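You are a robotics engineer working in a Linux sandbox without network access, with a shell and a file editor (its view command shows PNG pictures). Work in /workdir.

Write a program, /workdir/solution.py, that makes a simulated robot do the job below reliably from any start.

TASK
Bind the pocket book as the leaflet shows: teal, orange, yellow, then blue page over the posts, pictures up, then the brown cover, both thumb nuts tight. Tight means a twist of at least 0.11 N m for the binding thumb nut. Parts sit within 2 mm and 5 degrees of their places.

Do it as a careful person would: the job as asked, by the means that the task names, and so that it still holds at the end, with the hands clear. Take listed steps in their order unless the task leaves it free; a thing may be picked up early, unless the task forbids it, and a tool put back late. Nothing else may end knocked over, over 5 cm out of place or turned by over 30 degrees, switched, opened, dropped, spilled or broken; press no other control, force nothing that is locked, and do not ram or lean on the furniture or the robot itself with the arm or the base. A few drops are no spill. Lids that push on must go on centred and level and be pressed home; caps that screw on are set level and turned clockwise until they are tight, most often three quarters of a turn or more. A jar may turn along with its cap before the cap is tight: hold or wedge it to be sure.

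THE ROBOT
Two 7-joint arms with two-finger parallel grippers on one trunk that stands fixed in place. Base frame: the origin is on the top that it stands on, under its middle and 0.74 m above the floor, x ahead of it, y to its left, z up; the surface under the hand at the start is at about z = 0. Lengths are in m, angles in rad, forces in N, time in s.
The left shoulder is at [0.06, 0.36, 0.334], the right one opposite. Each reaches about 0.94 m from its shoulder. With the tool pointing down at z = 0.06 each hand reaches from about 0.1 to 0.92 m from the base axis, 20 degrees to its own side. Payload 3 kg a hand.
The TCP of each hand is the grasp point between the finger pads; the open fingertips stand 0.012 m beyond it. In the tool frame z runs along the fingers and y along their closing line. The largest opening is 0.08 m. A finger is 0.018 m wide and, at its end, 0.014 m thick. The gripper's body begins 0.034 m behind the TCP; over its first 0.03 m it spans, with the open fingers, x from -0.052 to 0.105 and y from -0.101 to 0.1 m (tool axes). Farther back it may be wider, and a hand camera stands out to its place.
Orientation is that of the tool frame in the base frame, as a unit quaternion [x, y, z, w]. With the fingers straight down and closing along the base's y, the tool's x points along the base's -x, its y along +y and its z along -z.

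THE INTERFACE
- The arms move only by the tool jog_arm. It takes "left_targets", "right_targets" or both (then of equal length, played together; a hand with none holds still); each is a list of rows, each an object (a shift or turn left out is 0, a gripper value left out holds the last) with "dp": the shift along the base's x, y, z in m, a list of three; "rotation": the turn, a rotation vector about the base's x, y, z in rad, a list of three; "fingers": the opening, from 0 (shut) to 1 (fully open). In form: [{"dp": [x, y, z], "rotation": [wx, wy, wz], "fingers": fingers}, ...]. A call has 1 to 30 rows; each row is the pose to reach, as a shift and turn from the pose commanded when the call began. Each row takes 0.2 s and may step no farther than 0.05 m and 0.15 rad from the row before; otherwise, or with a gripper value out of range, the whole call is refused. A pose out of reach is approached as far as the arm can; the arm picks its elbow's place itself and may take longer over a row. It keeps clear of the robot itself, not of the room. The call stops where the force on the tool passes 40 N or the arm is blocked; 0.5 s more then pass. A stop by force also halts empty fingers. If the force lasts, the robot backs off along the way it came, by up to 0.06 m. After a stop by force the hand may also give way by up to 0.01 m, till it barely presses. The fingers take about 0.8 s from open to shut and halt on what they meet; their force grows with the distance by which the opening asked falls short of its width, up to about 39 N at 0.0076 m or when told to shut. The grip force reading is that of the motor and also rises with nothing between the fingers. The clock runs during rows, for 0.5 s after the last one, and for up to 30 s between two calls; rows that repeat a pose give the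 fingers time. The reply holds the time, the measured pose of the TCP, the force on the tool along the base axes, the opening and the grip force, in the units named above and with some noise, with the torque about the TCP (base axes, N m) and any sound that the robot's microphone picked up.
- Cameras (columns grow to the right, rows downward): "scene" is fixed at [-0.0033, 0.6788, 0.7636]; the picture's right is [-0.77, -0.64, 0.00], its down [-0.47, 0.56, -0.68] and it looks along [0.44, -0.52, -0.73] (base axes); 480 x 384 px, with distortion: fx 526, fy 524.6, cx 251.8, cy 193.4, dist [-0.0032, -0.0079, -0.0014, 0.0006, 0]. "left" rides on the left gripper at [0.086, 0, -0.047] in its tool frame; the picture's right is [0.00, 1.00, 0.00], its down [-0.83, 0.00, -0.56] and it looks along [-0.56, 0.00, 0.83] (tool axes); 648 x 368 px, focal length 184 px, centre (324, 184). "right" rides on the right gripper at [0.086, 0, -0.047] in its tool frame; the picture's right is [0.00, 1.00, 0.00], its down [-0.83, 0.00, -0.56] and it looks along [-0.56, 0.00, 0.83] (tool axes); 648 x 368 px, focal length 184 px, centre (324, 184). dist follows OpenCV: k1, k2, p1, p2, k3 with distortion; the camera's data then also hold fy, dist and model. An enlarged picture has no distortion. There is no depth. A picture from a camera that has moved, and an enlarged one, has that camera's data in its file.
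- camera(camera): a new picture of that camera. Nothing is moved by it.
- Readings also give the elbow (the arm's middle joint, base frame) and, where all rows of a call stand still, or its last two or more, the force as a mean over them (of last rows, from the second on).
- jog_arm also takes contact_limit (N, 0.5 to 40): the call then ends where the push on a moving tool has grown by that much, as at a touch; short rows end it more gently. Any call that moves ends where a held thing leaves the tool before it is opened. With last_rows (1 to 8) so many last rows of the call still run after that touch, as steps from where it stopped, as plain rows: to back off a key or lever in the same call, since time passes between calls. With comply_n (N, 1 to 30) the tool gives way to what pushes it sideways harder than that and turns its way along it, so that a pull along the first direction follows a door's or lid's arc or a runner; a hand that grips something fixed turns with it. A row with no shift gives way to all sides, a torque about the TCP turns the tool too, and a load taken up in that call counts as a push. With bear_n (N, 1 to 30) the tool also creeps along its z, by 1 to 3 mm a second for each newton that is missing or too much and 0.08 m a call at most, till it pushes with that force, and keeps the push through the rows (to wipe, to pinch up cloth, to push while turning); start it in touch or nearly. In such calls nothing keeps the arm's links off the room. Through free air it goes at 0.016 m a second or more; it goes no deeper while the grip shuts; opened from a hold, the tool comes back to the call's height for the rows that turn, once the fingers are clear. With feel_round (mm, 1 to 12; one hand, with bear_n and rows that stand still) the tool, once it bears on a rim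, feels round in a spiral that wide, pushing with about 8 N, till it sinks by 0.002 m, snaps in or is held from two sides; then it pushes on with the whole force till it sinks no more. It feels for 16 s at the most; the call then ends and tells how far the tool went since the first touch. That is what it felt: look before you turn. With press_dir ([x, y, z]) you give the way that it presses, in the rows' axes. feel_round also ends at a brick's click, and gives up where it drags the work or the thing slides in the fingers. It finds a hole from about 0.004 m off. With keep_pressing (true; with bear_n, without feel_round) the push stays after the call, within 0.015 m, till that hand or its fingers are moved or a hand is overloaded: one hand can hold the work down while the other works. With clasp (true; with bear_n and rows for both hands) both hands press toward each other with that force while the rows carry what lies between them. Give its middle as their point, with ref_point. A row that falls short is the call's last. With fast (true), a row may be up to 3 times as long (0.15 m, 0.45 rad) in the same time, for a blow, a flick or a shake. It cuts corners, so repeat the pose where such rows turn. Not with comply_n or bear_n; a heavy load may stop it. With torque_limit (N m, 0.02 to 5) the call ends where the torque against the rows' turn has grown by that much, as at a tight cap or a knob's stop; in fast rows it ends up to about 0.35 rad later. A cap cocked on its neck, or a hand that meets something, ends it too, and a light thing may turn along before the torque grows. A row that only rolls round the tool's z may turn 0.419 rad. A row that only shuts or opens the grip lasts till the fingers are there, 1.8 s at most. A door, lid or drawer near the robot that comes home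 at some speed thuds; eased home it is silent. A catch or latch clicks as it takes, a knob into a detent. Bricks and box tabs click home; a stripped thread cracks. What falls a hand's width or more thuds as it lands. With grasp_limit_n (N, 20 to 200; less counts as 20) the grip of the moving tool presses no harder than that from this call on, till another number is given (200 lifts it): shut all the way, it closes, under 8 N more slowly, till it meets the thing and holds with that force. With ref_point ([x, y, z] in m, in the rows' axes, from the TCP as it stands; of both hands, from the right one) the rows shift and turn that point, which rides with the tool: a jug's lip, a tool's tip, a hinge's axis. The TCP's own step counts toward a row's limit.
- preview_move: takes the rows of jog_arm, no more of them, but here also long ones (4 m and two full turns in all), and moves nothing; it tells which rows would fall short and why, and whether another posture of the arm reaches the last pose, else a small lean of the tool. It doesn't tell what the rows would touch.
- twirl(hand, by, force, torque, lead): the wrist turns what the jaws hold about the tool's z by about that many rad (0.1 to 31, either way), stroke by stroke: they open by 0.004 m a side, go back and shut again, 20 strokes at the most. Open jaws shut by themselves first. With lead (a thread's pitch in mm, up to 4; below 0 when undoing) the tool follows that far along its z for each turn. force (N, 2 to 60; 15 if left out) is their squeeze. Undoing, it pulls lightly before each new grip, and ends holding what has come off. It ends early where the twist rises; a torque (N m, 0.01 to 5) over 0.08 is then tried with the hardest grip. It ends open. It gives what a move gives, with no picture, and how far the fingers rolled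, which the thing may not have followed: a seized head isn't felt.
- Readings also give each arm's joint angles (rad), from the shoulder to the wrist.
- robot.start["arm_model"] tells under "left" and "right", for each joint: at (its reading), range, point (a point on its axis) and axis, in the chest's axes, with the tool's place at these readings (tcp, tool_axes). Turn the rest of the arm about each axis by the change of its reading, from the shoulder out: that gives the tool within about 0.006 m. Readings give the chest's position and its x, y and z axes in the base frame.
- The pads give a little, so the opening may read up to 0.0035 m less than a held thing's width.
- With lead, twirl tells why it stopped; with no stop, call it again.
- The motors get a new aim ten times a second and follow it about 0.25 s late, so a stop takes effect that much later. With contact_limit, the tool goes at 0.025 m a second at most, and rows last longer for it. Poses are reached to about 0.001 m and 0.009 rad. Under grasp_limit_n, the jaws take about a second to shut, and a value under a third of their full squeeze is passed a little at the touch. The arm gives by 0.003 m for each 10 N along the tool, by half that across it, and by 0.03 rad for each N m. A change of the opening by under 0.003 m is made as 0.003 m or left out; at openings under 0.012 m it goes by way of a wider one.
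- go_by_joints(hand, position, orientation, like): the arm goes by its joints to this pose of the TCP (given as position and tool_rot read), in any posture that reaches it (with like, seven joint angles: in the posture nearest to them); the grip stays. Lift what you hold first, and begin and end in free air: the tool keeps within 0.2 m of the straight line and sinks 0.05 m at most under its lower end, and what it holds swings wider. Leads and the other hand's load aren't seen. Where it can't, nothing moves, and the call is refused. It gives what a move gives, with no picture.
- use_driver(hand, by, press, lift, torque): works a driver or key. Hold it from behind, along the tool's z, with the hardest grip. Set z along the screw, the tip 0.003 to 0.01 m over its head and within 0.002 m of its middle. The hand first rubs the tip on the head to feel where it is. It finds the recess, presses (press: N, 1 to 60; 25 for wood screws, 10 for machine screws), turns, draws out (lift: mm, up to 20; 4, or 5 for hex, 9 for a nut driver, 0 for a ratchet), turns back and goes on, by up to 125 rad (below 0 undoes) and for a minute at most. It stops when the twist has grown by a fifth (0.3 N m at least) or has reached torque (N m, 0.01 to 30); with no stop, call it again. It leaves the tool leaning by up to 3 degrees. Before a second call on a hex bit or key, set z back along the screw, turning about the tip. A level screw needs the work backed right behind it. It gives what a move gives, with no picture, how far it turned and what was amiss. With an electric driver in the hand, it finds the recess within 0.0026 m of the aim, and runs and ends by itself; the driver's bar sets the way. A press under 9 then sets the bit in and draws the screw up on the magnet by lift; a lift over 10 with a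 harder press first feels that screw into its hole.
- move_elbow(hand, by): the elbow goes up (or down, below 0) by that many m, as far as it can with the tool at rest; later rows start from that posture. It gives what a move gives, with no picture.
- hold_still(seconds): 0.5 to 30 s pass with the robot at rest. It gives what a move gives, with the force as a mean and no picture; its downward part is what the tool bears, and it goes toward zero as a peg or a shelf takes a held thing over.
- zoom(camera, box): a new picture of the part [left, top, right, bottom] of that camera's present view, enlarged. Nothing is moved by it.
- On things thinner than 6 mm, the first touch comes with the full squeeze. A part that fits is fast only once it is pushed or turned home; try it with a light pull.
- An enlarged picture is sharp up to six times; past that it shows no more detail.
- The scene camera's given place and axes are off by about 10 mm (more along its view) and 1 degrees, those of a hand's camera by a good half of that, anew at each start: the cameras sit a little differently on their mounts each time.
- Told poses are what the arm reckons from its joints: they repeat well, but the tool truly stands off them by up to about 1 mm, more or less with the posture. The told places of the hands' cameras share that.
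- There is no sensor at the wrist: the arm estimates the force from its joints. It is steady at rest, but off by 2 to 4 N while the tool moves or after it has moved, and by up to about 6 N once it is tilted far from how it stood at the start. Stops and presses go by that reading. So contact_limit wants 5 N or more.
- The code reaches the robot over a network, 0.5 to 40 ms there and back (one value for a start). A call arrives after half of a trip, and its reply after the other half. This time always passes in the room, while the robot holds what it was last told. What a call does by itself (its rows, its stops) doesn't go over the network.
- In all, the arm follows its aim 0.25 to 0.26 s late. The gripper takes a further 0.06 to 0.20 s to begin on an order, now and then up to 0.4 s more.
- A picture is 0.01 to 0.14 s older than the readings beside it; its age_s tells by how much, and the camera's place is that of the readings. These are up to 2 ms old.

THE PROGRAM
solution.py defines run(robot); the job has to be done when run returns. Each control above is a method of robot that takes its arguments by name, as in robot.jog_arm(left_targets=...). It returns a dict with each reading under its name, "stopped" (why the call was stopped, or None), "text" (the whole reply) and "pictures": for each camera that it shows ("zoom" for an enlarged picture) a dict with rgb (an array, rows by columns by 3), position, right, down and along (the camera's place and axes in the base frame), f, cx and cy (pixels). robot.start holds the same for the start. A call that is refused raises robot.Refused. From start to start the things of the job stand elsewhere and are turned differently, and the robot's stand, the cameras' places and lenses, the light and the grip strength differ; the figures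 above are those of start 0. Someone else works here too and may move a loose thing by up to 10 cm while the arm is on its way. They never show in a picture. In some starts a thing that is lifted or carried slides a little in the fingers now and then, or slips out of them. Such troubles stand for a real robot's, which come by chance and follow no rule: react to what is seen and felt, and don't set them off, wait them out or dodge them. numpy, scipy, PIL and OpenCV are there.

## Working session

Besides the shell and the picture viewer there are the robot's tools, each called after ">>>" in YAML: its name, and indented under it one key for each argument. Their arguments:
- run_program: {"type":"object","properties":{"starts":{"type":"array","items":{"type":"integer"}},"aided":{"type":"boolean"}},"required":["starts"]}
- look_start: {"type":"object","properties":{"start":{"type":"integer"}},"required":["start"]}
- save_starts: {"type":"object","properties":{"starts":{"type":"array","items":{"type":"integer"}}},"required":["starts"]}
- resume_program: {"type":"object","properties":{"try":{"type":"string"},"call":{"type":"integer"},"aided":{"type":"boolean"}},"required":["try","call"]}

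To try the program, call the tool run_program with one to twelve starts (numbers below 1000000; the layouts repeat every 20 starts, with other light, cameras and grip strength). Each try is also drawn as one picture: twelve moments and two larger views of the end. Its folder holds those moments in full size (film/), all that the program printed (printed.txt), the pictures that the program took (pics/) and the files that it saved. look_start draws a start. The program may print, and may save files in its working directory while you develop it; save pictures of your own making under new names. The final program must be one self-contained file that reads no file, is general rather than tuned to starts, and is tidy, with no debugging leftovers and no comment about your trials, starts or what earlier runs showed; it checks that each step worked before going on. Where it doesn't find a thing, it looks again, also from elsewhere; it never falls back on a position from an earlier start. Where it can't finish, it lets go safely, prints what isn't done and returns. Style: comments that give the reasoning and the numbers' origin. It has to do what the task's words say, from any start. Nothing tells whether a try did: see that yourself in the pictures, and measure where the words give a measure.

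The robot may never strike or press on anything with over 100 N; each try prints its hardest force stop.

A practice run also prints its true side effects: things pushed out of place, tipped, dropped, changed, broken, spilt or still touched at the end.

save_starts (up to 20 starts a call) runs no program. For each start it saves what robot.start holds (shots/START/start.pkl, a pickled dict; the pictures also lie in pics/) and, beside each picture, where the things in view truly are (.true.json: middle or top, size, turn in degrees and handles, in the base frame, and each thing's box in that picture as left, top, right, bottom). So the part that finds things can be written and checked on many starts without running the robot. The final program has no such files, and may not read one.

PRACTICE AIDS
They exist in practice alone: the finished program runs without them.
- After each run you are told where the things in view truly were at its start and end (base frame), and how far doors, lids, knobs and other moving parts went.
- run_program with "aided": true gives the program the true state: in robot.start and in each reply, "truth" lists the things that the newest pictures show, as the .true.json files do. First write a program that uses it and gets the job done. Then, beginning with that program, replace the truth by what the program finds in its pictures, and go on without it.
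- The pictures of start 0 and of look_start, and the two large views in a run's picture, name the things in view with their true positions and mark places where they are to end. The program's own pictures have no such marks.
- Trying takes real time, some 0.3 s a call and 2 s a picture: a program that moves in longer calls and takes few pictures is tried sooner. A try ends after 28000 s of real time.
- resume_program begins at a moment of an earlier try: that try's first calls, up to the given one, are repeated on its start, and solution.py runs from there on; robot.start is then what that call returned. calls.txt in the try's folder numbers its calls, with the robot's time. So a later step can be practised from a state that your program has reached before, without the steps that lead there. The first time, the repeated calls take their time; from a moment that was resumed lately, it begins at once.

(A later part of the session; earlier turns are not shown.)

```bash
cd /workdir; cat src/e_bench.py src/b_sight.py
```

```text
# ---------------------------------------------------------------- the bench

# A thing counts as seen where this share of its edges is borne out. Right fits
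# reach 0.6 to 0.9; outlines laid anywhere else stay under about 0.4.
SEEN = 0.5

# Where the cameras survey the bench from, in turn, and where an idle hand waits:
# all above the leaflet's top, and the waiting places beyond the other hand's work.
STATIONS = {"left": [(0.42, 0.10), (0.37, 0.20), (0.38, 0.02)],
            "right": [(0.38, -0.12), (0.36, 0.02), (0.40, -0.25)]}
STATION_HEIGHT = 0.41
RESTS = {"left": tool((0.36, 0.50, 0.33), 0, 0.6), "right": tool((0.45, -0.30, 0.45))}
# Leaned by this much, a hand's camera looks straight down.
CAMERA_DOWN = 0.6


class Bench:
    """What is known of the things on the bench, and the ways to look at them
    and to move among them."""

    def __init__(self, robot):
        self.left, self.right = Hand(robot, "left"), Hand(robot, "right")
        self.board, self.leaflet = make_board(), None
        self.bound, self.book = 0, make_book(0)   # how many layers are on the posts, and the whole stack
        self.posts = None                         # the posts' own pose: the layers have play on them
        self.sheets = {name: make_sheet(name) for name in ORDER}   # those still to be bound
        self.nuts, self.on_post = [], {}          # the nuts that lie about, and those on the posts

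    def things(self, *but):
        every = [self.board, self.book, *self.sheets.values(), *self.nuts, *self.on_post.values()]
        return [thing for thing in every if thing.pose is not None and thing not in but]

    def ground(self, point, *but):
        """The height of the highest surface under a point."""
        heights = np.arange(0.06, 0, -MM / 2)
        line = np.column_stack([np.tile(point[:2], (len(heights), 1)), heights])
        return max(heights[thing.gap(line) <= 0].max(initial=0) for thing in self.things(*but))

    # ------------------------------------------------------------ moving

    def is_clear(self, hand, goal, opening, but=(), finger_room=MM):
        """Whether a hand at a pose keeps off the table, the things and the other hand."""
        fingers, palm = make_fingers(opening).at(goal), hand.palm.at(goal)
        return (all(part.points[:, 2].min() > room and all(part.distance(t) > room for t in self.things(*but))
                    for part, room in [(fingers, finger_room), (palm, 3 * MM)])
                and self.is_roomy(hand, goal))

    def is_roomy(self, hand, goal):
        """Whether it keeps well off the large obstacles, whose shapes are only roughly known."""
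        other = self.right if hand is self.left else self.left
        large = [other.palm.at(other.pose), other.fingers.at(other.pose), self.leaflet]
        return all(part.at(goal).distance(thing) > 15 * MM
                   for part in (hand.palm, hand.fingers) for thing in large if thing)

    def travel(self, hand, goal, **options):
        """Go to a pose, high enough on the way to pass over the book's posts and nuts."""
        parts = [hand.fingers, hand.palm]
        parts += [hand.load.at(hand.grip)] if hand.load else []
        ceiling = max([thing.points[:, 2].max() for thing in self.things(hand.load)], default=0) + 7 * MM

        def over(frame):
            lowest = min(carry(frame, part.points)[:, 2].min() for part in parts)
            return raised(frame, max(0, ceiling - lowest))

        start, end = over(hand.aim), over(goal)
        # Where the straight way passes too near the leaflet, the hand does its
        # turning nearer the robot, or higher up.
        detours = [[]] + [[pose(shift + (start + end)[:3, 3] / 2 - frame[:3, 3]) @ frame for frame in (start, end)]
                          for shift in [(-0.05, 0, 0), (-0.1, 0, 0.05), (-0.05, 0, 0.2)]]
        for detour in detours:
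            stops = [start, *detour, end]
            rows = [row for a, b in zip(stops, stops[1:]) for row in hand.way(a, b, 0.04)]
            if all(self.is_roomy(hand, row) for row in rows[:-1]):
                break
        else:
            raise Setback(f"there is no clear way for the {hand.side} hand")
        sag = max(over(row)[2, 3] - row[2, 3] for row in rows)
        stops = [raised(stop, sag) for stop in stops]
        hand.go(*[stop for stop in stops if not any(np.allclose(stop, p) for p in (hand.aim, goal))], goal, **options)

    def rest(self, hand):
        self.travel(hand, RESTS[hand.side])

    def viewpoints(self, hand, point, distance, tilts=(0, 0.3, CAMERA_DOWN)):
        """Poses from which a hand's camera can look at a point, the nearest first."""
        poses = [hand.camera_to(point, distance, yaw, tilt)
                 for yaw in np.radians(np.arange(0, 360, 30)) for tilt in tilts]
        poses.sort(key=lambda goal: len(hand.way(hand.aim, goal, 1)))
        return (goal for goal in poses
                if hand.reaches(goal) and self.is_clear(hand, goal, hand.FULL_OPENING, finger_room=12 * MM))

    def look_round(self, hand, thing, distance, count, margin):
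        """Close views of a thing from directions at least 25 degrees apart."""
        views = []
        while len(views) < count:
            goal = next((goal for back in (0, 0.05, 0.1) for goal in self.viewpoints(hand, thing.place, distance + back)
                         if all((goal @ hand.mount)[:3, 2] @ view.told[:3, 2] < 0.9 for view in views)), None)
            if goal is None:
                break
            self.travel(hand, goal, opening=hand.FULL_OPENING)
            views.append(hand.look(thing, margin=margin))
        if not views:
            raise Setback(f"the {hand.side} hand can't get a close look at the {thing.name}")
        return views

    # ------------------------------------------------------------ finding

    def overview(self, hand):
        """The bench from above: two enlarged halves and the whole picture."""
        x, y = STATIONS[hand.side][hand.surveys % len(STATIONS[hand.side])]
        hand.surveys += 1
        self.travel(hand, hand.camera_to((x, y, 0), STATION_HEIGHT, 0, CAMERA_DOWN), opening=hand.FULL_OPENING)
        size = hand.lens.rgb.shape[1::-1] * 2
        views = [hand.picture(np.multiply(box, size))
                 for box in [(0.02, 0.12, 0.6, 0.7), (0.4, 0.12, 0.98, 0.7), (0, 0, 1, 1)]]
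        if hand.wood is None:
            # Most of such a picture is the bare table.
            hand.wood = np.median([np.median(tones(view.rgb)[..., 1:], (0, 1)) for view in views[:2]], 0)
        return views

    def spot(self, thing, chart, views):
        """Find the board, the book or a sheet in an overview, lying about flat."""
        name = ["back", *ORDER][self.bound] if thing is self.book else thing.name
        shape = thing.blocks[0]
        places = chart.search(name, shape, 2)
        dev_note("spot", thing.name, [round(float(p[0]), 2) for p in places])  #DEV
        thing.pose = None
        if places[0][0] < 0.5:
            return False
        nearest = [min(views[:2], key=lambda view: abs(view.project(places[0][1][:3, 3])[0] - view.rgb.shape[1] / 2)[0])]
        top = shape.middle[2] + shape.half[2]
        rest = {self.board: 0, self.book: MAT_TOP * MM}.get(thing, RAIL_TOP * MM)
        guesses = [guess for score, place in places if score > places[0][0] - 0.1
                   for guess in sheet_guesses(along_sight(place, nearest[0], rest + top), top / MM)]
        best_fit(thing, guesses, FLAT, nearest, 4 * MM, [])
        return True

    def spot_nuts(self, views):
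        """Note the loose nuts that an overview shows. Gives all places worth a close
        look, the likeliest first; gears and pages can look much like brass."""
        chart = Chart(views, level((0.35, -0.05, 15 * MM)), (0.7, 1.1), 1.5 * MM)
        self.nuts, found = [], []
        for score, place in chart.search("nut", make_nut().blocks[0], 80):
            point = place[:3, 3]
            sight = [point[None], views[0].frame[:3, 3]]
            if score < 0.4 or any(nut.hides(*sight)[0] for nut in self.on_post.values()):
                continue
            on_sheet = any(thing.hides(*sight)[0] or thing.gap(point) < 12 * MM for thing in self.things(self.board))
            floor = self.ground(along_sight(place, views[0], self.ground(point))[:3, 3])
            nut = make_nut().at(raised(along_sight(place, views[0], floor + 11 * MM), -11 * MM))
            found.append((score - on_sheet, nut))
        found.sort(key=lambda entry: -entry[0])
        self.nuts = [nut for score, nut in found[:len(POSTS) - len(self.on_post)] if score > 0.6]
        dev_note("nuts", [(round(float(s), 2), np.round(n.place, 3).tolist()) for s, n in found[:4]])  #DEV
        return [nut for _, nut in found[:4]]

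    def survey(self):
        """Find the board, the book, the leaflet and all loose things, and
        calibrate the left camera on the way."""
        hand = self.left
        views = self.overview(hand)
        chart = Chart(views, level((0.35, 0.1, 21 * MM)), (0.6, 1.2))
        if not (self.spot(self.board, chart, views) and self.spot(self.book, chart, views)):
            raise Setback("the back cover on its mat isn't to be seen")
        self.leaflet = find_leaflet(Chart(views[2:], level(self.board.place + (0.26, 0, 0)), (0.3, 1.0), 4 * MM))
        # Four views as differently turned as the arm allows.
        poses = sorted(self.viewpoints(hand, self.book.place, 0.17, (0.3, 0.5, 0.7)), key=hand.heading)
        middle = hand.bearing(self.book.place) - 0.3
        wanted = [(-1.1, 0.3), (-0.4, 0.7), (0.4, 0.3), (1.1, 0.7)]
        self.calibrate(hand, [min(poses, key=lambda p: abs(hand.heading(p) - middle - yaw) + abs(np.pi - lean_of(p) - tilt))
                              for yaw, tilt in wanted if poses], views[:2])
        # The rails lie unevenly, and the back cover is laid out the same way round as they are.
        if self.board.pose[:3, 0] @ self.book.pose[:3, 0] < 0:
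            self.board.pose = self.board.pose @ level((0, 0, 0), np.pi)
        chart = Chart(views, level((0.35, 0.1, 21 * MM)), (0.6, 1.2))
        for sheet in self.sheets.values():
            self.spot(sheet, chart, views)
        self.spot_nuts(views)

    def calibrate(self, hand, poses, far_views=()):
        """Learn how a hand's camera really sits: only with the right mount do
        the mat and the book come out at one place from all sides."""
        views = []
        for goal in poses:
            self.travel(hand, goal, opening=hand.FULL_OPENING)
            views.append(hand.look(self.book, margin=30 * MM))
        if not views:
            raise Setback(f"the {hand.side} hand can't get a close look at the book")
        things, slacks = [self.board, self.book], [FLAT, FLAT]
        heights = [thing.place[2] for thing in things] if hand is self.right else [0, MAT_TOP * MM]
        for reach in (12 * MM, 5 * MM, 2 * MM):
            for thing, height in zip(things, heights):
                thing.pose = level((*thing.place[:2], height), yaw_of(thing.pose))
            fit(things, slacks, views + list(far_views) * (reach < 3 * MM), reach, calibrate=True)
            if reach < 10 * MM:
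                # From afar it is hard to tell on which side the posts are.
                best_fit(self.book, [self.book.pose @ level((0, 0, 0), yaw) for yaw in (0, np.pi)],
                         FLAT, views, MM, [])
        scores = [support(self.book, [view]) for view in views]
        dev_note("calibrated", hand.side, p6(hand.correction), np.round(scores, 2), self.book, self.board)  #DEV
        if min(scores) < SEEN:
            hand.correction = np.eye(4)
            raise Setback(f"the {hand.side} camera's views of the book don't agree")
        self.track_posts(views)

    def track(self, thing, views, slack, reach):
        """Refit a thing that should be about where it was. False, and no change, if it isn't."""
        twin, others = thing.at(thing.pose), self.things(thing, self.board)
        fit([twin], [slack], views, reach, others)
        score = support(twin, views, others)
        dev_note("track", round(score, 2), "moved", p6(inverse(thing.pose) @ twin.pose), twin)  #DEV
        if score >= SEEN:
            thing.pose = twin.pose
        return score >= SEEN

    def track_posts(self, views):
        posts = Thing("posts", post_blocks(stack_height(self.bound))).at(self.book.pose)
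        fit([posts], [np.array([0.3 * MM, 0.3 * MM, 0.1 * MM, 1e-3, 1e-3, 0.005])], views, 0.6 * MM,
            self.things(self.book, self.board))
        self.posts = level(posts.place, yaw_of(posts.pose))
        dev_note("posts", p6(inverse(self.book.pose) @ self.posts), p6(self.posts))  #DEV

    def shift_book(self, frame):
        """Note that the book, with the nuts on it, is at a new pose."""
        change = frame @ inverse(self.book.pose)
        self.book.pose, self.posts = frame, change @ self.posts
        for nut in self.on_post.values():
            nut.pose = change @ nut.pose

    def track_book(self, views, reach=2 * MM):
        twin = self.book.at(level(self.book.place, yaw_of(self.book.pose)))
        others = self.things(self.book, self.board)
        fit([twin], [FLAT], views, reach, others)
        score = support(twin, views, others)
        dev_note("book", round(score, 2), "moved", p6(inverse(self.book.pose) @ twin.pose), twin)  #DEV
        if score >= SEEN:
            self.shift_book(twin.pose)
        return score >= SEEN

    def find_book(self, hand):
        """Measure the book from close by; if it isn't where it was, look for it from above."""
        views = self.look_round(hand, self.book, 0.16, 2, 15 * MM)
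        if not self.track_book(views, 5 * MM):
            before, far = self.book.pose, self.overview(hand)
            found = self.spot(self.book, Chart(far, level((0.35, 0.1, 30 * MM)), (0.6, 1.2)), far)
            guess, self.book.pose = self.book.pose, before
            if not found:
                raise Setback("the book isn't to be seen")
            self.shift_book(guess)
            views = self.look_round(hand, self.book, 0.16, 2, 15 * MM)
            twin = self.book.at(guess)
            guesses = [raised(guess, drop * MM) @ level((0, 0, 0), yaw) for drop in (0, -10, -19) for yaw in (0, np.pi)]
            if best_fit(twin, guesses, LOOSE, views, 6 * MM, self.things(self.book, self.board)) < SEEN:
                raise Setback("the book can't be made out")
            self.shift_book(twin.pose)
        self.track_posts(views)

    def find_sheet(self, sheet):
        """Look for a sheet that has dropped or been moved, and check on the others."""
        hand = self.left
        views = self.overview(hand)
        chart = Chart(views, level((0.35, 0.1, 21 * MM)), (0.6, 1.2))
        if not self.spot(sheet, chart, views):
            raise Setback(f"the {sheet.name} sheet isn't to be seen")
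        for other in self.sheets.values():
            if other is not sheet and (other.pose is None or support(other, views[:2], [sheet], MM) < SEEN):
                self.spot(other, chart, views)
        self.spot_nuts(views)
        views = self.look_round(hand, sheet, 0.18, 2, 25 * MM)
        chart = Chart(views[:1], level(sheet.place + THICKNESS[sheet.name] * MM * UP), (0.22, 0.22))
        guesses = [guess for _, place in chart.search(sheet.name, sheet.blocks[0], 2)
                   for guess in sheet_guesses(place, THICKNESS[sheet.name], leaning=True)]
        score = best_fit(sheet, guesses, LOOSE, views, 6 * MM, [])
        dev_note("found", round(score, 2), sheet)  #DEV
        if score < SEEN:
            raise Setback(f"the {sheet.name} sheet can't be made out")
        for other in self.sheets.values():
            if other is not sheet and other.pose is not None:
                self.track(other, views, FLAT, 3 * MM)

    def find_nut(self, hint=None):
        """A loose nut, measured from close by. A hint says where one was last seen."""
        hand = self.right
        for nut in [hint] if hint else self.spot_nuts(self.overview(hand)):
            views = self.look_round(hand, nut, 0.14, 2, 22 * MM)
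            chart = Chart(views[:1], level(nut.place + 9 * MM * UP), (0.08, 0.08), MM)
            middle = chart.search("nut", nut.blocks[0], 1)[0][1][:3, 3]
            twin = nut.at(nut.pose)
            score = best_fit(twin, nut_guesses(middle), np.array([0.008, 0.008, 0.008, 0.4, 0.4, 0.01]),
                             views, 3 * MM, [], enough=0.76)
            dev_note("found", round(score, 2), twin)  #DEV
            if score > 0.6 and all(np.linalg.norm(twin.place - n.place) > 15 * MM for n in self.on_post.values()):
                self.nuts = [twin] + [n for n in self.nuts if n is not nut and np.linalg.norm(n.place - twin.place) > 0.02]
                return twin
        raise Setback("no loose nut is to be seen")


# ---------------------------------------------------------------- pictures

class View:
    """A picture of a hand's camera. Its place is the told one, corrected by
    what that hand has learned about its camera's mount."""

    def __init__(self, picture, hand, hiders=()):
        self.rgb = np.asarray(picture["rgb"], np.float32)
        self.f = float(picture["f"])
        self.centre = np.array([picture["cx"], picture["cy"]], float) - 0.5
        self.told = np.eye(4)
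        self.told[:3, :3] = Rotation.from_matrix(
            np.array([picture["right"], picture["down"], picture["along"]]).T).as_matrix()
        self.told[:3, 3] = picture["position"]
        self.hand, self.hiders = hand, hiders

    @property
    def frame(self):
        return self.told @ self.hand.correction

    def project(self, points):
        """The pixels of points, and their depths."""
        local = carry(inverse(self.frame), points)
        depth = np.maximum(local[..., 2], 1e-3)
        return self.centre + self.f * local[..., :2] / depth[..., None], depth

    def shows(self, pixels, margin=2):
        limit = np.array(self.rgb.shape[1::-1]) - 1 - margin
        return ((pixels >= margin) & (pixels <= limit)).all(-1)

    def colours(self, pixels):
        """The colours at a two-dimensional array of pixels."""
        return cv2.remap(self.rgb, pixels.astype(np.float32), None, cv2.INTER_LINEAR,
                         borderMode=cv2.BORDER_REPLICATE)

    def outline(self, thing, others):
        """The visible points of a thing's edges: places, pixels, depths and
        the edges' normals in the picture."""
        eye = self.frame[:3, 3]
        points, tangents = thing.edges(eye)
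        pixels, depth = self.project(points)
        along = self.project(points + MM * tangents)[0] - pixels
        # An edge that runs toward the camera is too short in the picture to tell anything.
        keep = self.shows(pixels) & (np.linalg.norm(along, axis=1) > 0.25 * MM * self.f / depth)
        for hider in [thing, *self.hiders, *others]:
            if keep.any():
                keep[keep] = ~hider.hides(points[keep], eye)
        return points[keep], pixels[keep], depth[keep], unit(along[keep]) @ [[0, 1], [-1, 0]]

    def find_edges(self, pixels, normals, spread):
        """Look across each expected edge for steps in colour. Gives how far off
        they lie (a mean that favours strong steps within about spread pixels)
        and a weight from 0 to 1 for having found one."""
        blur = max(1.0, 0.12 * spread.mean())
        reach = int(2.5 * spread.mean() + 3 * blur + 2)
        offsets = np.arange(-reach, reach + 1)
        line = pixels[:, None] + offsets[:, None] * normals[:, None]
        aside = 1.5 * blur * (normals @ [[0, 1], [-1, 0]])[:, None]
        profile = sum(self.colours(line + k * aside) for k in (-1, 0, 1)) / 3
        slope = ndimage.gaussian_filter1d(profile, blur, axis=1, order=1) * 2.5 * max(blur, 1.3)
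        # A shadow changes brightness but hardly hue, so a change of hue counts more.
        smooth = ndimage.gaussian_filter1d(profile, blur, axis=1)
        tone = unit(smooth + 10)
        plain = (slope ** 2).sum(2)
        hue = plain - (slope * tone).sum(2) ** 2
        step = np.sqrt(np.maximum(plain + 6 * hue, 0))
        before, here, after = step[:, :-2], step[:, 1:-1], step[:, 2:]
        peak = (here > before) & (here >= after)
        where = offsets[1:-1] + peak * (after - before) / np.maximum(4 * here - 2 * before - 2 * after, 1e-9)
        here = here / (smooth[:, 1:-1].mean(2) + 40)
        # Wood grain and camera noise give steps of up to about 0.15.
        strength = peak * here ** 3 / (here ** 3 + 0.25 ** 3) * np.sqrt(here / (here.max(1, keepdims=True) + 1e-9))
        votes = strength * np.exp(-0.5 * (where / spread[:, None]) ** 2)
        total = votes.sum(1)
        return (votes * where).sum(1) / (total + 1e-9), np.minimum(total, 1)


def support(thing, views, others=(), tolerance=0.5 * MM):
    """The share of a thing's visible edges that the pictures bear out."""
    weights = [np.zeros(10)]   # a glimpse of a few points is no proof
    for view in views:
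        _, pixels, depth, normals = view.outline(thing, others)
        if len(pixels):
            weights.append(view.find_edges(pixels, normals, np.maximum(tolerance * view.f / depth, 0.8))[1])
    return np.concatenate(weights).mean()


def fit(things, slacks, views, reach, others=(), calibrate=False):
    """Move things till their edges lie on the edges in the pictures.

    A thing's slack says how far it may be from its present pose (m and rad,
    in its own axes); reach is how far off the edges are looked for at first.
    With calibrate, the mount of the camera that took the views is fitted too."""
    hand = views[0].hand
    priors = [thing.pose.copy() for thing in things]
    stiffness = np.concatenate(slacks) ** -2.0
    if calibrate:
        # The task gives a hand camera's error as a good half of 10 mm and 1 degree.
        stiffness = np.concatenate([stiffness, np.repeat([6 * MM, 0.012], 3) ** -2.0])
    for spread in [reach, *np.geomspace(reach, 0.3 * MM, 9), 0.3 * MM]:
        strays = [inverse(prior) @ thing.pose for prior, thing in zip(priors, things)]
        strays += [hand.correction] * calibrate
        normal = np.diag(stiffness)
        pull = -stiffness * np.concatenate([[*s[:3, 3], *turn_of(s)] for s in strays])
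        for view in views:
            frame = view.frame
            for k, thing in enumerate(things):
                hiders = [*others, *(t for t in things if t is not thing)]
                points, pixels, depth, normals = view.outline(thing, hiders)
                if not len(points):
                    continue
                window = np.maximum(spread * view.f / depth, 1.0)
                offset, weight = view.find_edges(pixels, normals, window)
                # How far an edge moves in the picture for a move of its point, in camera axes.
                slant = (normals * (pixels - view.centre)).sum(1) / view.f
                gain = np.column_stack([normals, -slant]) * (view.f / depth)[:, None]
                own = gain @ frame[:3, :3].T @ thing.pose[:3, :3]
                rows = np.zeros((len(points), len(stiffness)))
                rows[:, 6 * k:6 * k + 6] = np.hstack([own, np.cross(carry(inverse(thing.pose), points), own)])
                if calibrate:
                    rows[:, -6:] = -np.hstack([gain, np.cross(carry(inverse(frame), points), gain)])
                weighted = rows * (weight / window ** 2)[:, None]
                normal += weighted.T @ rows
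                pull += weighted.T @ offset
        steps = np.linalg.solve(normal, pull).reshape(-1, 6)
        for thing, step in zip(things, steps):
            thing.pose = thing.pose @ pose(step[:3], step[3:])
        if calibrate:
            hand.correction = hand.correction @ pose(steps[-1, :3], steps[-1, 3:])
```

```bash
cd /workdir; cat src/f_job.py
```

```text
# ---------------------------------------------------------------- the job

Grip = namedtuple("Grip", "pose width opening")   # the pose is the tool's, in the thing's frame
HOVER = 40 * MM          # the last look before a grasp is taken from this far above it
FINGERTIP = (9, 12)      # mm from the TCP to a fingertip's corner, across and along the tool
# Near the table the hand can lean from camera low to camera high by this much.
TILTS = (-0.4, 0.8)

PITCH = 0.8 * MM / (2 * np.pi)   # the thread's travel per rad: an M5 post
STIFFNESS = 2.1 / MM             # N per m by which the arm gives along a vertical tool
# The wrist's headings, from the bearing of the post, between which a stroke
# runs clockwise; both are 0.5 rad short of the joint's stops.
STROKE = (2.85, -1.45)
NUT_OPENING = 34 * MM


class Binder(Bench):
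    """The left hand threads the sheets; the right hand fits the nuts."""

    def __init__(self, robot):
        super().__init__(robot)
        self.home = None      # where the book lay at first
        self.tight = set()

    # ------------------------------------------------------------ taking and putting down

    def can_take(self, hand, thing, grip):
        goal = thing.pose @ grip.pose
        return (self.is_clear(hand, goal, grip.opening) and self.is_clear(hand, goal, grip.width, [thing])
                and hand.reaches(goal) and hand.reaches(raised(goal, HOVER))
                and all(self.is_clear(hand, raised(goal, up * MM), grip.opening) for up in (6, 15, 28)))

    def pick(self, hand, thing, grips, slack, squeeze):
        """Take a thing with the first grip there is room for. It is looked at from
        above and again between the open fingers, since it may be moved at any time."""
        for _ in range(3):
            grip = next((grip for grip in grips(thing) if self.can_take(hand, thing, grip)), None)
            if grip is None:
                raise Cramped(f"there is no room for the fingers at the {thing.name}")
            above = raised(thing.pose @ grip.pose, HOVER)
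            self.travel(hand, above, opening=grip.opening)
            if not self.track(thing, [hand.look(thing, margin=15 * MM)], slack, 5 * MM):
                raise Setback(f"the {thing.name} isn't where it was")
            goal = thing.pose @ grip.pose
            if np.linalg.norm((goal - above)[:2, 3]) < 4 * MM and self.can_take(hand, thing, grip):
                break
        else:
            raise Setback(f"the {thing.name} can't be pinned down")
        dev_note("grip", p6(grip.pose), round(grip.opening, 4), "at", p6(goal))  #DEV
        # A grip that only just gets over a sheet's edge is taken on down to what it lies on.
        depth = carry(grip.pose, make_fingers(grip.width).hull)[:, 2].min()
        deeper = 3 * MM if thing.name != "nut" and depth > 0 else 0
        hand.feel(raised(goal, 15 * MM), step=0.02)
        if hand.stopped or not hand.feel(raised(goal, -deeper), step=(2 if deeper else 5) * MM):
            if hand.pose[2, 3] > goal[2, 3] + (1 if deeper else 2.5) * MM:
                raise Setback(f"a finger met something beside the {thing.name}")
            hand.move(raised(hand.aim, 0.4 * MM), pressing=True)
        before = thing.place.copy()
        if not self.track(thing, [hand.look(thing)], slack, 2 * MM) or np.linalg.norm(thing.place - before) > 3 * MM:
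            raise Setback(f"the {thing.name} has moved")
        hand.set_fingers(0, squeeze)
        # The pads give, so the opening reads up to 3.5 mm short.
        if not -3.5 * MM < hand.opening - grip.width < 1.5 * MM:
            raise Setback(f"the {thing.name} isn't gripped: the opening reads {hand.opening:.4f} m")
        held = inverse(hand.pose) @ thing.pose
        held[1, 3] = inverse(grip.pose)[1, 3]   # shutting has centred it
        hand.load, hand.grip, hand.source = thing, held, thing.pose
        return grip

    def measure_load(self, hand, slack):
        """See how the thing lies in the fingers, since it may slide there."""
        thing = hand.load
        view = hand.look(thing, margin=12 * MM)
        if not self.track(thing, [view], slack, 3 * MM):
            guesses = [hand.pose @ pose((x * MM, 0, z * MM), (0, pitch, 0)) @ hand.grip
                       for x in (0, -7, 7) for z in (0, 6) for pitch in (0, -0.25, 0.25)]
            if best_fit(thing, guesses, slack * 3, [view], 4 * MM, [], enough=0.75) < SEEN:
                thing.pose = hand.pose @ hand.grip
                raise Setback(f"the {thing.name} can't be made out in the fingers")
        hand.grip = inverse(hand.pose) @ thing.pose

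    def release(self, hand):
        """Open the fingers a little and rise clear."""
        hand.load = None
        hand.set_fingers(min(hand.opening + 12 * MM, hand.FULL_OPENING))
        hand.go(raised(hand.aim, HOVER))

    def put_down(self, hand, goal):
        self.travel(hand, raised(goal, 12 * MM), step=0.03)
        hand.feel(goal, step=3 * MM)
        self.release(hand)

    def withdraw(self, hand):
        """After a setback: put down what is still held, and get the hand clear."""
        holding = hand.load and hand.opening > 10 * MM
        try:
            if holding and hand.load.name == "nut":
                self.stand_nut(hand.load)
            elif holding:
                self.put_down(hand, raised(hand.source @ inverse(hand.grip), MM))
        except Setback:
            if hand.load and hand.opening > 10 * MM:
                hand.feel(raised(hand.aim, 20 * MM - hand.aim[2, 3]))
        hand.load = None
        if hand.aim[2, 3] < 0.1:
            hand.set_fingers(min(hand.opening + 8 * MM, hand.FULL_OPENING))
            hand.move(raised(hand.aim, HOVER), step=0.02)

    def persist(self, hand, step, tries):
        """Do a step, and after a setback again, telling it that it has to look anew."""
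        for attempt in range(tries):
            try:
                return step(attempt > 0)
            except (Setback, hand.robot.Refused) as setback:
                print(f"Setback: {setback}")
                dev_note("SETBACK", setback)  #DEV
                self.withdraw(hand)
        raise Setback(f"{tries} tries failed")

    # ------------------------------------------------------------ pages and cover

    def seat(self, height=0.0):
        """The next layer's pose on the book, or so much above it."""
        return raised(self.posts, stack_height(self.bound) * MM + height)

    def release_height(self, held):
        """How far above its seat a sheet is let go: the fingertips, which reach
        below it, stay just over the layer beneath."""
        return max(1.5 * MM, 1.2 * MM - carry(inverse(held), make_fingers(0).hull)[:, 2].min())

    def sheet_grips(self, sheet):
        """Grips on a sheet's long edges that also serve at the book, the best first."""
        options = []
        for (depth, cost), tilt, along, yaw in product([(3, 0), (1, 2), (-1.3, 4)], (0, 0.2, 0.45, 0.6, 0.75),
                                                       range(-49, 50, 7), (0, np.pi)):
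            # The pad is 18 mm wide: it goes wholly on the tab or wholly off it.
            from_tab = abs(along - TABS.get(sheet.name, 1000))
            if 3 < from_tab < 22:
                continue
            tab = 8 * (from_tab <= 3)
            height = FINGERTIP[0] * np.sin(tilt) + FINGERTIP[1] * np.cos(tilt) - depth
            relative = tool(np.array([along, -tab / 2, height]) * MM, yaw, tilt)
            # A leaned hand looks straight down at the sheet, but holds a shallow grip by a corner only.
            cost += abs(along) / 20 + 3 * abs(tilt - (CAMERA_DOWN if depth == 3 else 0)) + tab / 40 + yaw / 10
            options += [(cost + (9 - room) / 5, Grip(relative, (SHEET[1] + tab) * MM, (SHEET[1] + tab + 2 * room) * MM))
                        for room in (7, 4, 2.5)]
        for _, grip in sorted(options, key=lambda option: option[0]):
            if self.is_clear(self.left, sheet.pose @ grip.pose, grip.opening):
                goal = self.seat(self.release_height(inverse(grip.pose))) @ grip.pose
                if (self.left.reaches(goal) and self.left.reaches(raised(goal, HOVER))
                        and self.is_clear(self.left, goal, grip.width + 4 * MM, [sheet], 0.5 * MM)):
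                    yield grip

    def holes(self, sheet):
        """How far a sheet's holes are from their seats: the larger miss sideways, and both heights."""
        holes = np.pad(POSTS, ((0, 0), (0, 1))) * MM
        miss = carry(inverse(self.seat()) @ sheet.pose, holes) - holes
        return np.linalg.norm(miss[:, :2], axis=1).max(), miss[:, 2]

    def thread(self, sheet):
        """Carry the held sheet to the book and let it go low down on the posts."""
        hand = self.left
        # Pinched by its long edges, a sheet can slide and pitch, but not turn otherwise.
        slack = np.array([3 * MM, MM, 2 * MM, 0.02, 0.1, 0.02])
        tips = (POST_TOP - stack_height(self.bound)) * MM
        side = np.sign((inverse(self.posts) @ sheet.pose)[1, 3])
        # From above the book the sheet hides it, so the book is checked on from beside it.
        self.travel(hand, self.seat(tips + 11 * MM) @ pose((0, side * 0.068, 0)) @ inverse(hand.grip), step=0.03)
        before = self.book.pose
        if not self.track_book([hand.look(self.book)]) or np.linalg.norm(self.book.place - before[:3, 3]) > 2.5 * MM:
            raise Setback("the book has moved")
        self.shift_book(before)
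        self.travel(hand, self.seat(tips + 11 * MM) @ inverse(hand.grip), step=0.03)
        for _ in range(3):
            self.measure_load(hand, slack)
            low = self.seat(self.release_height(hand.grip)) @ inverse(hand.grip)
            if not (hand.reaches(low) and self.is_clear(hand, low, hand.opening + 4 * MM, [sheet], 0.5 * MM)):
                raise Setback(f"the {sheet.name} sheet has slid too far in the fingers")
            hand.go(self.seat(tips + 3 * MM) @ inverse(hand.grip))
            hand.feel(low, step=3 * MM)
            self.measure_load(hand, slack)
            miss, heights = self.holes(sheet)
            dev_note("threading", round(miss * 1000, 2), heights * 1000, "tips", tips, hand.stopped)  #DEV
            if miss < 2.5 * MM and heights.max() < min(tips - 2.5 * MM, self.release_height(hand.grip) + 3 * MM):
                return self.release(hand)
            hand.go(raised(hand.aim, tips + 11 * MM - heights.min()), step=0.01)
        raise Setback(f"the {sheet.name} sheet doesn't go over the posts")

    def is_seated(self, sheet):
        miss, heights = self.holes(sheet)
        dev_note("seated?", round(miss * 1000, 2), heights * 1000, round(lean_of(sheet.pose), 3))  #DEV
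        return miss < 2 * MM and np.abs(heights).max() < 1.5 * MM and lean_of(sheet.pose) < 0.04

    def bind(self, name, anew):
        """Put the next page or the cover on the posts."""
        hand, sheet = self.left, self.sheets[name]
        if anew or sheet.pose is None:
            self.find_sheet(sheet)
            if not self.is_seated(sheet):
                self.find_book(hand)
        if not self.is_seated(sheet):
            if lean_of(sheet.pose) > np.pi / 2:
                raise Setback(f"the {name} sheet lies face down")
            self.pick(hand, sheet, self.sheet_grips, FLAT, 25)
            self.thread(sheet)
            sheet.pose = self.seat()
        views = [hand.look(sheet, self.book)]
        if not (self.track(sheet, views, FLAT * (1, 1, 2, 4, 4, 1), 2.5 * MM) and self.is_seated(sheet)):
            raise Setback(f"the {name} sheet doesn't lie on the book")
        del self.sheets[name]
        self.bound += 1
        self.book = make_book(self.bound).at(self.posts)
        self.track_book(views, MM)
        self.track_posts(views)

    # ------------------------------------------------------------ getting a nut onto its post

    def post_foot(self, post):
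        """The point of a post that is level with the cover's top."""
        return carry(self.posts, np.array([*POSTS[post], stack_height(self.bound)]) * MM)

    def nut_grips(self, nut):
        """Grips across a nut's rim, the best first. Only one along its axis can
        screw it on; with any other it is first stood upright somewhere."""
        axis = nut.pose[:3, 2] if lean_of(nut.pose) > 0.06 else UP
        nut.pose = level(nut.place, np.arctan2(axis[1], axis[0])) @ pose(turn=(0, np.arccos(axis[2]), 0))
        options = []
        for spin, pitch, depth in product(np.radians(np.arange(0, 360, 15)), np.arange(-15, 16) / 5, (3, 1)):
            # The fingertips pass the middle of the rim, 9 mm up the nut, by depth.
            relative = tool((0, 0, 9 * MM), spin, pitch) @ pose((0, 0, (depth - FINGERTIP[1]) * MM))
            goal = nut.pose @ relative
            lean, roll = np.pi - lean_of(goal), abs(goal[2, 1])
            if lean < 0.9 and roll < 0.35:
                cost = (10 * abs(pitch - np.clip(pitch, *TILTS)) + 4 * (pitch != 0) + lean + 2 * roll + (3 - depth) / 2
                        + abs(self.right.heading(goal) - self.right.heading(self.right.aim)) / 5)
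                options += [(cost + (9 - room) / 5, Grip(relative, NUT_WIDTH * MM, (NUT_WIDTH + 2 * room) * MM))
                            for room in (8, 4)]
        return [grip for _, grip in sorted(options, key=lambda option: option[0])]

    def stand_nut(self, nut):
        """Set the held nut down as nearly upright as the hand can, on the nearest
        open, level place where upright fingers can take it again."""
        hand = self.right
        tilt = np.clip(np.arctan2(hand.grip[0, 2], -hand.grip[2, 2]), *TILTS)
        room = Thing("room", [cylinder((0, 0), 70, (1, 40))])
        spots = [nut.place + (x, y, 0) for x in np.arange(-10, 11) * 0.02 for y in np.arange(-10, 11) * 0.02]
        for spot in sorted(spots, key=lambda spot: np.linalg.norm(spot - nut.place)):
            room.pose = level((*spot[:2], self.ground(spot, nut)))
            if not (all(abs(self.ground(point, nut) - room.place[2]) < MM for point in room.points[:40:5])
                    and room.place[2] < (BOARD_TOP + 2) * MM
                    and all(room.distance(thing) > 0 for thing in self.things(nut))):
                continue
            regrip = tool(room.place + 18 * MM * UP, hand.bearing(spot))
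            if not (all(hand.reaches(raised(regrip, up)) for up in (-0.03, 0.08))
                    and self.is_roomy(hand, pose((0.03, 0, 0)) @ regrip)):
                continue
            for yaw in sorted(hand.bearing(spot) + np.arange(-3, 7) / 2, key=lambda y: abs(y - hand.heading(hand.aim))):
                goal = tool((0, 0, 0), yaw, tilt)
                lowest = min(part.points[:, 2].min() for part in (nut.at(goal @ hand.grip), hand.fingers.at(goal)))
                goal = pose(room.place - (*(goal @ hand.grip)[:2, 3], lowest - 1.2 * MM)) @ goal
                if (hand.reaches(goal) and hand.reaches(raised(goal, 0.06))
                        and self.is_clear(hand, goal, NUT_OPENING, [nut])):
                    dev_note("stand", p6(goal @ hand.grip), round(tilt, 2))  #DEV
                    return self.put_down(hand, goal)
        raise Setback("there is no place to stand the nut")

    def offer_nut(self, nut, post):
        """Put the held nut on a post. False if it doesn't sit true in the fingers."""
        hand = self.right
        slack = np.array([0.7 * MM, 0.7 * MM, 0.7 * MM, 0.05, 0.05, 0.01])
        tip = (POST_TOP - stack_height(self.bound)) * MM

        def over_post(height):
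            upright = tool((0, 0, 0), hand.bearing(self.post_foot(post)) + STROKE[0])
            return pose(self.post_foot(post) + height * UP - (upright @ hand.grip)[:3, 3]) @ upright

        self.travel(hand, over_post(tip + 14 * MM), step=0.03)
        for _ in range(3):
            self.measure_load(hand, slack)
            dev_note("held nut", p6(hand.grip), round(lean_of(nut.pose), 3))  #DEV
            if lean_of(nut.pose) > 0.07 or np.linalg.norm(hand.grip[:2, 3]) > 4 * MM or hand.grip[2, 3] > 22 * MM:
                return False
            views = [hand.look(self.book)]
            if not self.track_book(views, 3 * MM):
                raise Setback("the book has moved")
            self.track_posts(views)
            hand.go(over_post(tip + 2 * MM))
            # The nut slides about 3 mm down the post before the thread stops it.
            hand.feel(over_post(tip - 6 * MM), step=1.5 * MM, pressing=True)
            depth = tip - (nut.place - self.post_foot(post))[2]
            dev_note("offered", round(depth * 1000, 2), hand.stopped)  #DEV
            if hand.opening < 10 * MM:
                raise Setback("the nut has slipped out of the fingers")
            if 1.6 * MM < depth < 5 * MM:
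                hand.load, hand.aim = None, hand.aim if hand.stopped else over_post(tip - depth)
                self.nuts.remove(nut)
                self.on_post[post] = nut
                return True
            hand.go(raised(hand.aim, 14 * MM + depth), step=0.01)
        return False

    # ------------------------------------------------------------ screwing it tight

    def take_nut_anew(self, post, heading, views=()):
        """Let go of a nut on its post, turn the hand back, measure the nut and take
        it again. Gives how far it still stands off the cover."""
        hand, nut = self.right, self.on_post[post]

        def around():
            # The fingertips go 8 mm down the rim, which leaves them room over the cover's gears.
            return tool(nut.place + (NUT_HEIGHT + 4.3) * MM * UP, heading)

        if hand.opening < NUT_OPENING - 4 * MM:
            hand.set_fingers(NUT_OPENING)
        if np.linalg.norm((around() - hand.aim)[:3, 3]) > 8 * MM:
            self.travel(hand, raised(around(), 12 * MM), opening=NUT_OPENING)
            if not hand.feel(around()):
                raise Setback("a finger met something beside the nut")
        else:
            hand.go(around())
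        views = [hand.look(self.book, nut), *views]
        if not (self.track_book(views[:1], 3 * MM)
                and self.track(nut, views, np.array([0.5 * MM, 0.5 * MM, 2 * MM, 0.03, 0.03, 0.01]), 2 * MM)):
            raise Setback("the nut isn't to be seen on its post")
        if np.linalg.norm((around() - hand.pose)[:3, 3]) > MM:
            hand.go(around())
        hand.set_fingers(0)
        if not -3.5 * MM < hand.opening - NUT_WIDTH * MM < 1.5 * MM:
            raise Setback(f"the nut isn't gripped: the opening reads {hand.opening:.4f} m")
        return nut.place[2] - self.book.place[2] - stack_height(self.bound) * MM

    def twist(self, post, free, turn, press):
        """Turn the gripped nut clockwise from the pose free, pressing by aiming so
        much deeper. Gives the new free pose, the picture taken after it and how
        far the book has turned along."""
        hand, nut = self.right, self.on_post[post]
        # Under a push the hand also gives way sideways, by a sixth as much, away from its shoulder.
        push = -press * (UP + level((0, 0, 0), hand.bearing(nut.place))[:3, 0] / 6)
        end = raised(free @ level((0, 0, 0), turn), -turn * PITCH)
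        if not hand.move(pose(push) @ free, pose(push) @ end, pressing=True):
            raise Setback(f"the stroke was stopped: {hand.stopped}")
        view, before = hand.look(self.book, nut, margin=20 * MM), self.book.pose
        pivot, others = level(nut.place), self.things(self.book, self.board)
        self.shift_book(max((pivot @ level((0, 0, 0), -angle) @ inverse(pivot) @ before
                             for angle in np.arange(0, turn + 0.05, 0.04)),
                            key=lambda guess: support(self.book.at(guess), [view], others, MM)))
        if not self.track_book([view]):
            self.shift_book(before)
            raise Setback("the book can't be made out under the hand")
        return end, view, wrap(yaw_of(before) - yaw_of(self.book.pose))

    def straighten_book(self):
        """With the nut gripped and no push on it, move the book back to its place."""
        hand = self.right
        eased = tool(hand.pose[:3, 3] + 0.3 * MM * UP, hand.heading(hand.aim))
        back = level((*self.home[:2, 3], 0), yaw_of(self.home)) @ inverse(level((*self.book.place[:2], 0), yaw_of(self.book.pose)))
        hand.move(eased, back @ eased, step=0.01, pressing=True)
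        self.shift_book(back @ self.book.pose)

    def run_down(self, post, gripped):
        """Spin the nut down till it takes the book along. The book lies loose and is
        only held by the push on the nut, so the strokes get short as the gap closes."""
        hand, nut = self.right, self.on_post[post]
        first, last = hand.bearing(nut.place) + np.array(STROKE)
        views = []
        for _ in range(16):
            gap = nut.place[2] - self.post_foot(post)[2] if gripped else self.take_nut_anew(post, first, views)
            free, left, gripped = tool(hand.aim[:3, 3], first), first - last, False
            dev_note("gap", round(gap * 1000, 2))  #DEV
            while left > 0.2:
                # The gap is measured to about 0.3 mm.
                turn = min(left, max(0.4, (gap - 0.4 * MM) / PITCH))
                free, view, spun = self.twist(post, free, turn, 2.5 * MM)
                dev_note("run", round(turn, 2), "spun", round(spun, 3), dev_rel(nut))  #DEV
                if spun > 0.08:
                    return self.straighten_book()
                nut.pose = raised(nut.pose, -turn * PITCH)
                gap, left, views = gap - turn * PITCH, left - turn, [view]
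            hand.move(free, opening=NUT_OPENING, pressing=True)
        raise Setback("the nut doesn't run down")

    def tighten(self, post):
        """Ratchet the nut tight under a firm push. The pushed book sticks to its mat
        up to about 0.03 N m and 0.015 N m more for each newton. So where it turns
        along under 8 N or more, the nut has borne 0.15 N m: more than the 0.11 asked."""
        hand = self.right
        middle = hand.heading(hand.aim)
        middle = np.clip(middle, *(hand.bearing(self.post_foot(post)) + np.array([STROKE[1] + 0.7, STROKE[0] - 0.7])))
        proofs = 0
        for stroke in range(20):
            # The rim is faceted, so each grip is taken a little differently turned.
            gap = self.take_nut_anew(post, middle + 0.1 * (stroke % 3))
            _, _, spun = self.twist(post, tool(hand.aim[:3, 3], hand.heading(hand.aim)), 0.4, 6 * MM)
            push = (hand.pose[2, 3] - hand.aim[2, 3]) * STIFFNESS
            dev_note("ratchet", stroke, "gap", round(gap * 1000, 2), "push", round(push, 1), "spun", round(spun, 3), dev_rel(self.on_post[post]))  #DEV
            self.straighten_book()
            proofs += spun > 0.07 and push > 8
            if proofs >= 3 and stroke >= 5:
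                break
        else:
            raise Setback("the nut doesn't get tight")
        self.tight.add(post)
        for _ in range(3):
            self.track_book([hand.look(self.book)], 3 * MM)
            if np.linalg.norm(self.book.points - self.book.at(self.home).points, axis=1).max() < 1.2 * MM:
                break
            self.straighten_book()
        self.release(hand)

    def fasten(self, post, anew):
        """Fetch a nut, put it on a post and screw it tight."""
        hand, nut, gripped = self.right, None, False
        if anew:
            self.find_book(hand)
            self.check_post(post)
        for _ in range(6):
            if post in self.on_post:
                self.run_down(post, gripped)
                return self.tighten(post)
            nut = self.find_nut(nut)
            grip = self.pick(hand, nut, self.nut_grips, np.array([3 * MM, 3 * MM, MM, 0.03, 0.03, 0.01]), 200)
            if grip.pose[2, 2] < -0.999 and self.offer_nut(nut, post):
                gripped = np.linalg.norm(hand.grip[:2, 3]) < 1.2 * MM
            else:
                hand.go(raised(hand.aim, 20 * MM))
                self.stand_nut(nut)
        raise Setback("the nut doesn't get onto its post")

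    def check_post(self, post):
        """See whether there is a nut on a post; one may have been left or have dropped there."""
        self.on_post.pop(post, None)
        nut = make_nut().at(level(self.post_foot(post) + 2.5 * MM * UP))
        views = self.look_round(self.right, nut, 0.14, 2, 10 * MM)
        if (self.track(nut, views, np.array([MM, MM, 3 * MM, 0.1, 0.1, 0.01]), 3 * MM)
                and np.linalg.norm((nut.place - self.post_foot(post))[:2]) < 2 * MM):
            self.on_post[post] = nut

    def ready_right(self):
        """Calibrate the right camera by rolling the hand over the book, as the strokes will."""
        hand, before = self.right, self.book.pose
        self.overview(hand)
        point = self.book.place + (0, 0, 0.095)
        self.calibrate(hand, [tool(point, hand.bearing(point) + yaw) for yaw in np.linspace(*STROKE[::-1], 4)])
        # The two arms differ a little in what they measure, so the book's place is carried over.
        strayed = np.linalg.norm((self.home - before)[:3, 3]) > 10 * MM
        self.home = self.book.pose @ inverse(before) @ (before if strayed else self.home)

    # ------------------------------------------------------------ all of it

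    def work(self):
        # The hands start close over the leaflet's top.
        for hand in (self.left, self.right):
            hand.go(raised(hand.aim, 0.06))
        self.rest(self.right)
        self.persist(self.left, lambda anew: self.survey(), 3)
        self.home = self.book.pose
        dev_stage(self, "pages")  #DEV
        for name in ORDER[self.bound:]:
            self.persist(self.left, lambda anew: self.bind(name, anew), 7)
        self.rest(self.left)
        dev_stage(self, "nuts")  #DEV
        self.persist(self.right, lambda anew: self.ready_right(), 3)
        for post in range(len(POSTS)):
            self.persist(self.right, lambda anew: self.fasten(post, anew), 7)

    def leave(self):
        """Let go of all and take the hands away."""
        for hand in (self.right, self.left):
            try:
                self.withdraw(hand)
                self.rest(hand)
            except (Setback, hand.robot.Refused) as setback:
                print(f"The {hand.side} hand couldn't be taken to its rest: {setback}")


def run(robot):
    binder = Binder(robot)
    try:
        binder.work()
        print("The book is bound, and both nuts are tight.")
    except (Setback, robot.Refused) as setback:
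        print(f"Stopped: {setback}. Not on the posts: {', '.join(ORDER[binder.bound:]) or 'nothing'}. "
              f"Nuts not tight: {len(POSTS) - len(binder.tight)}.")
    binder.leave()
```

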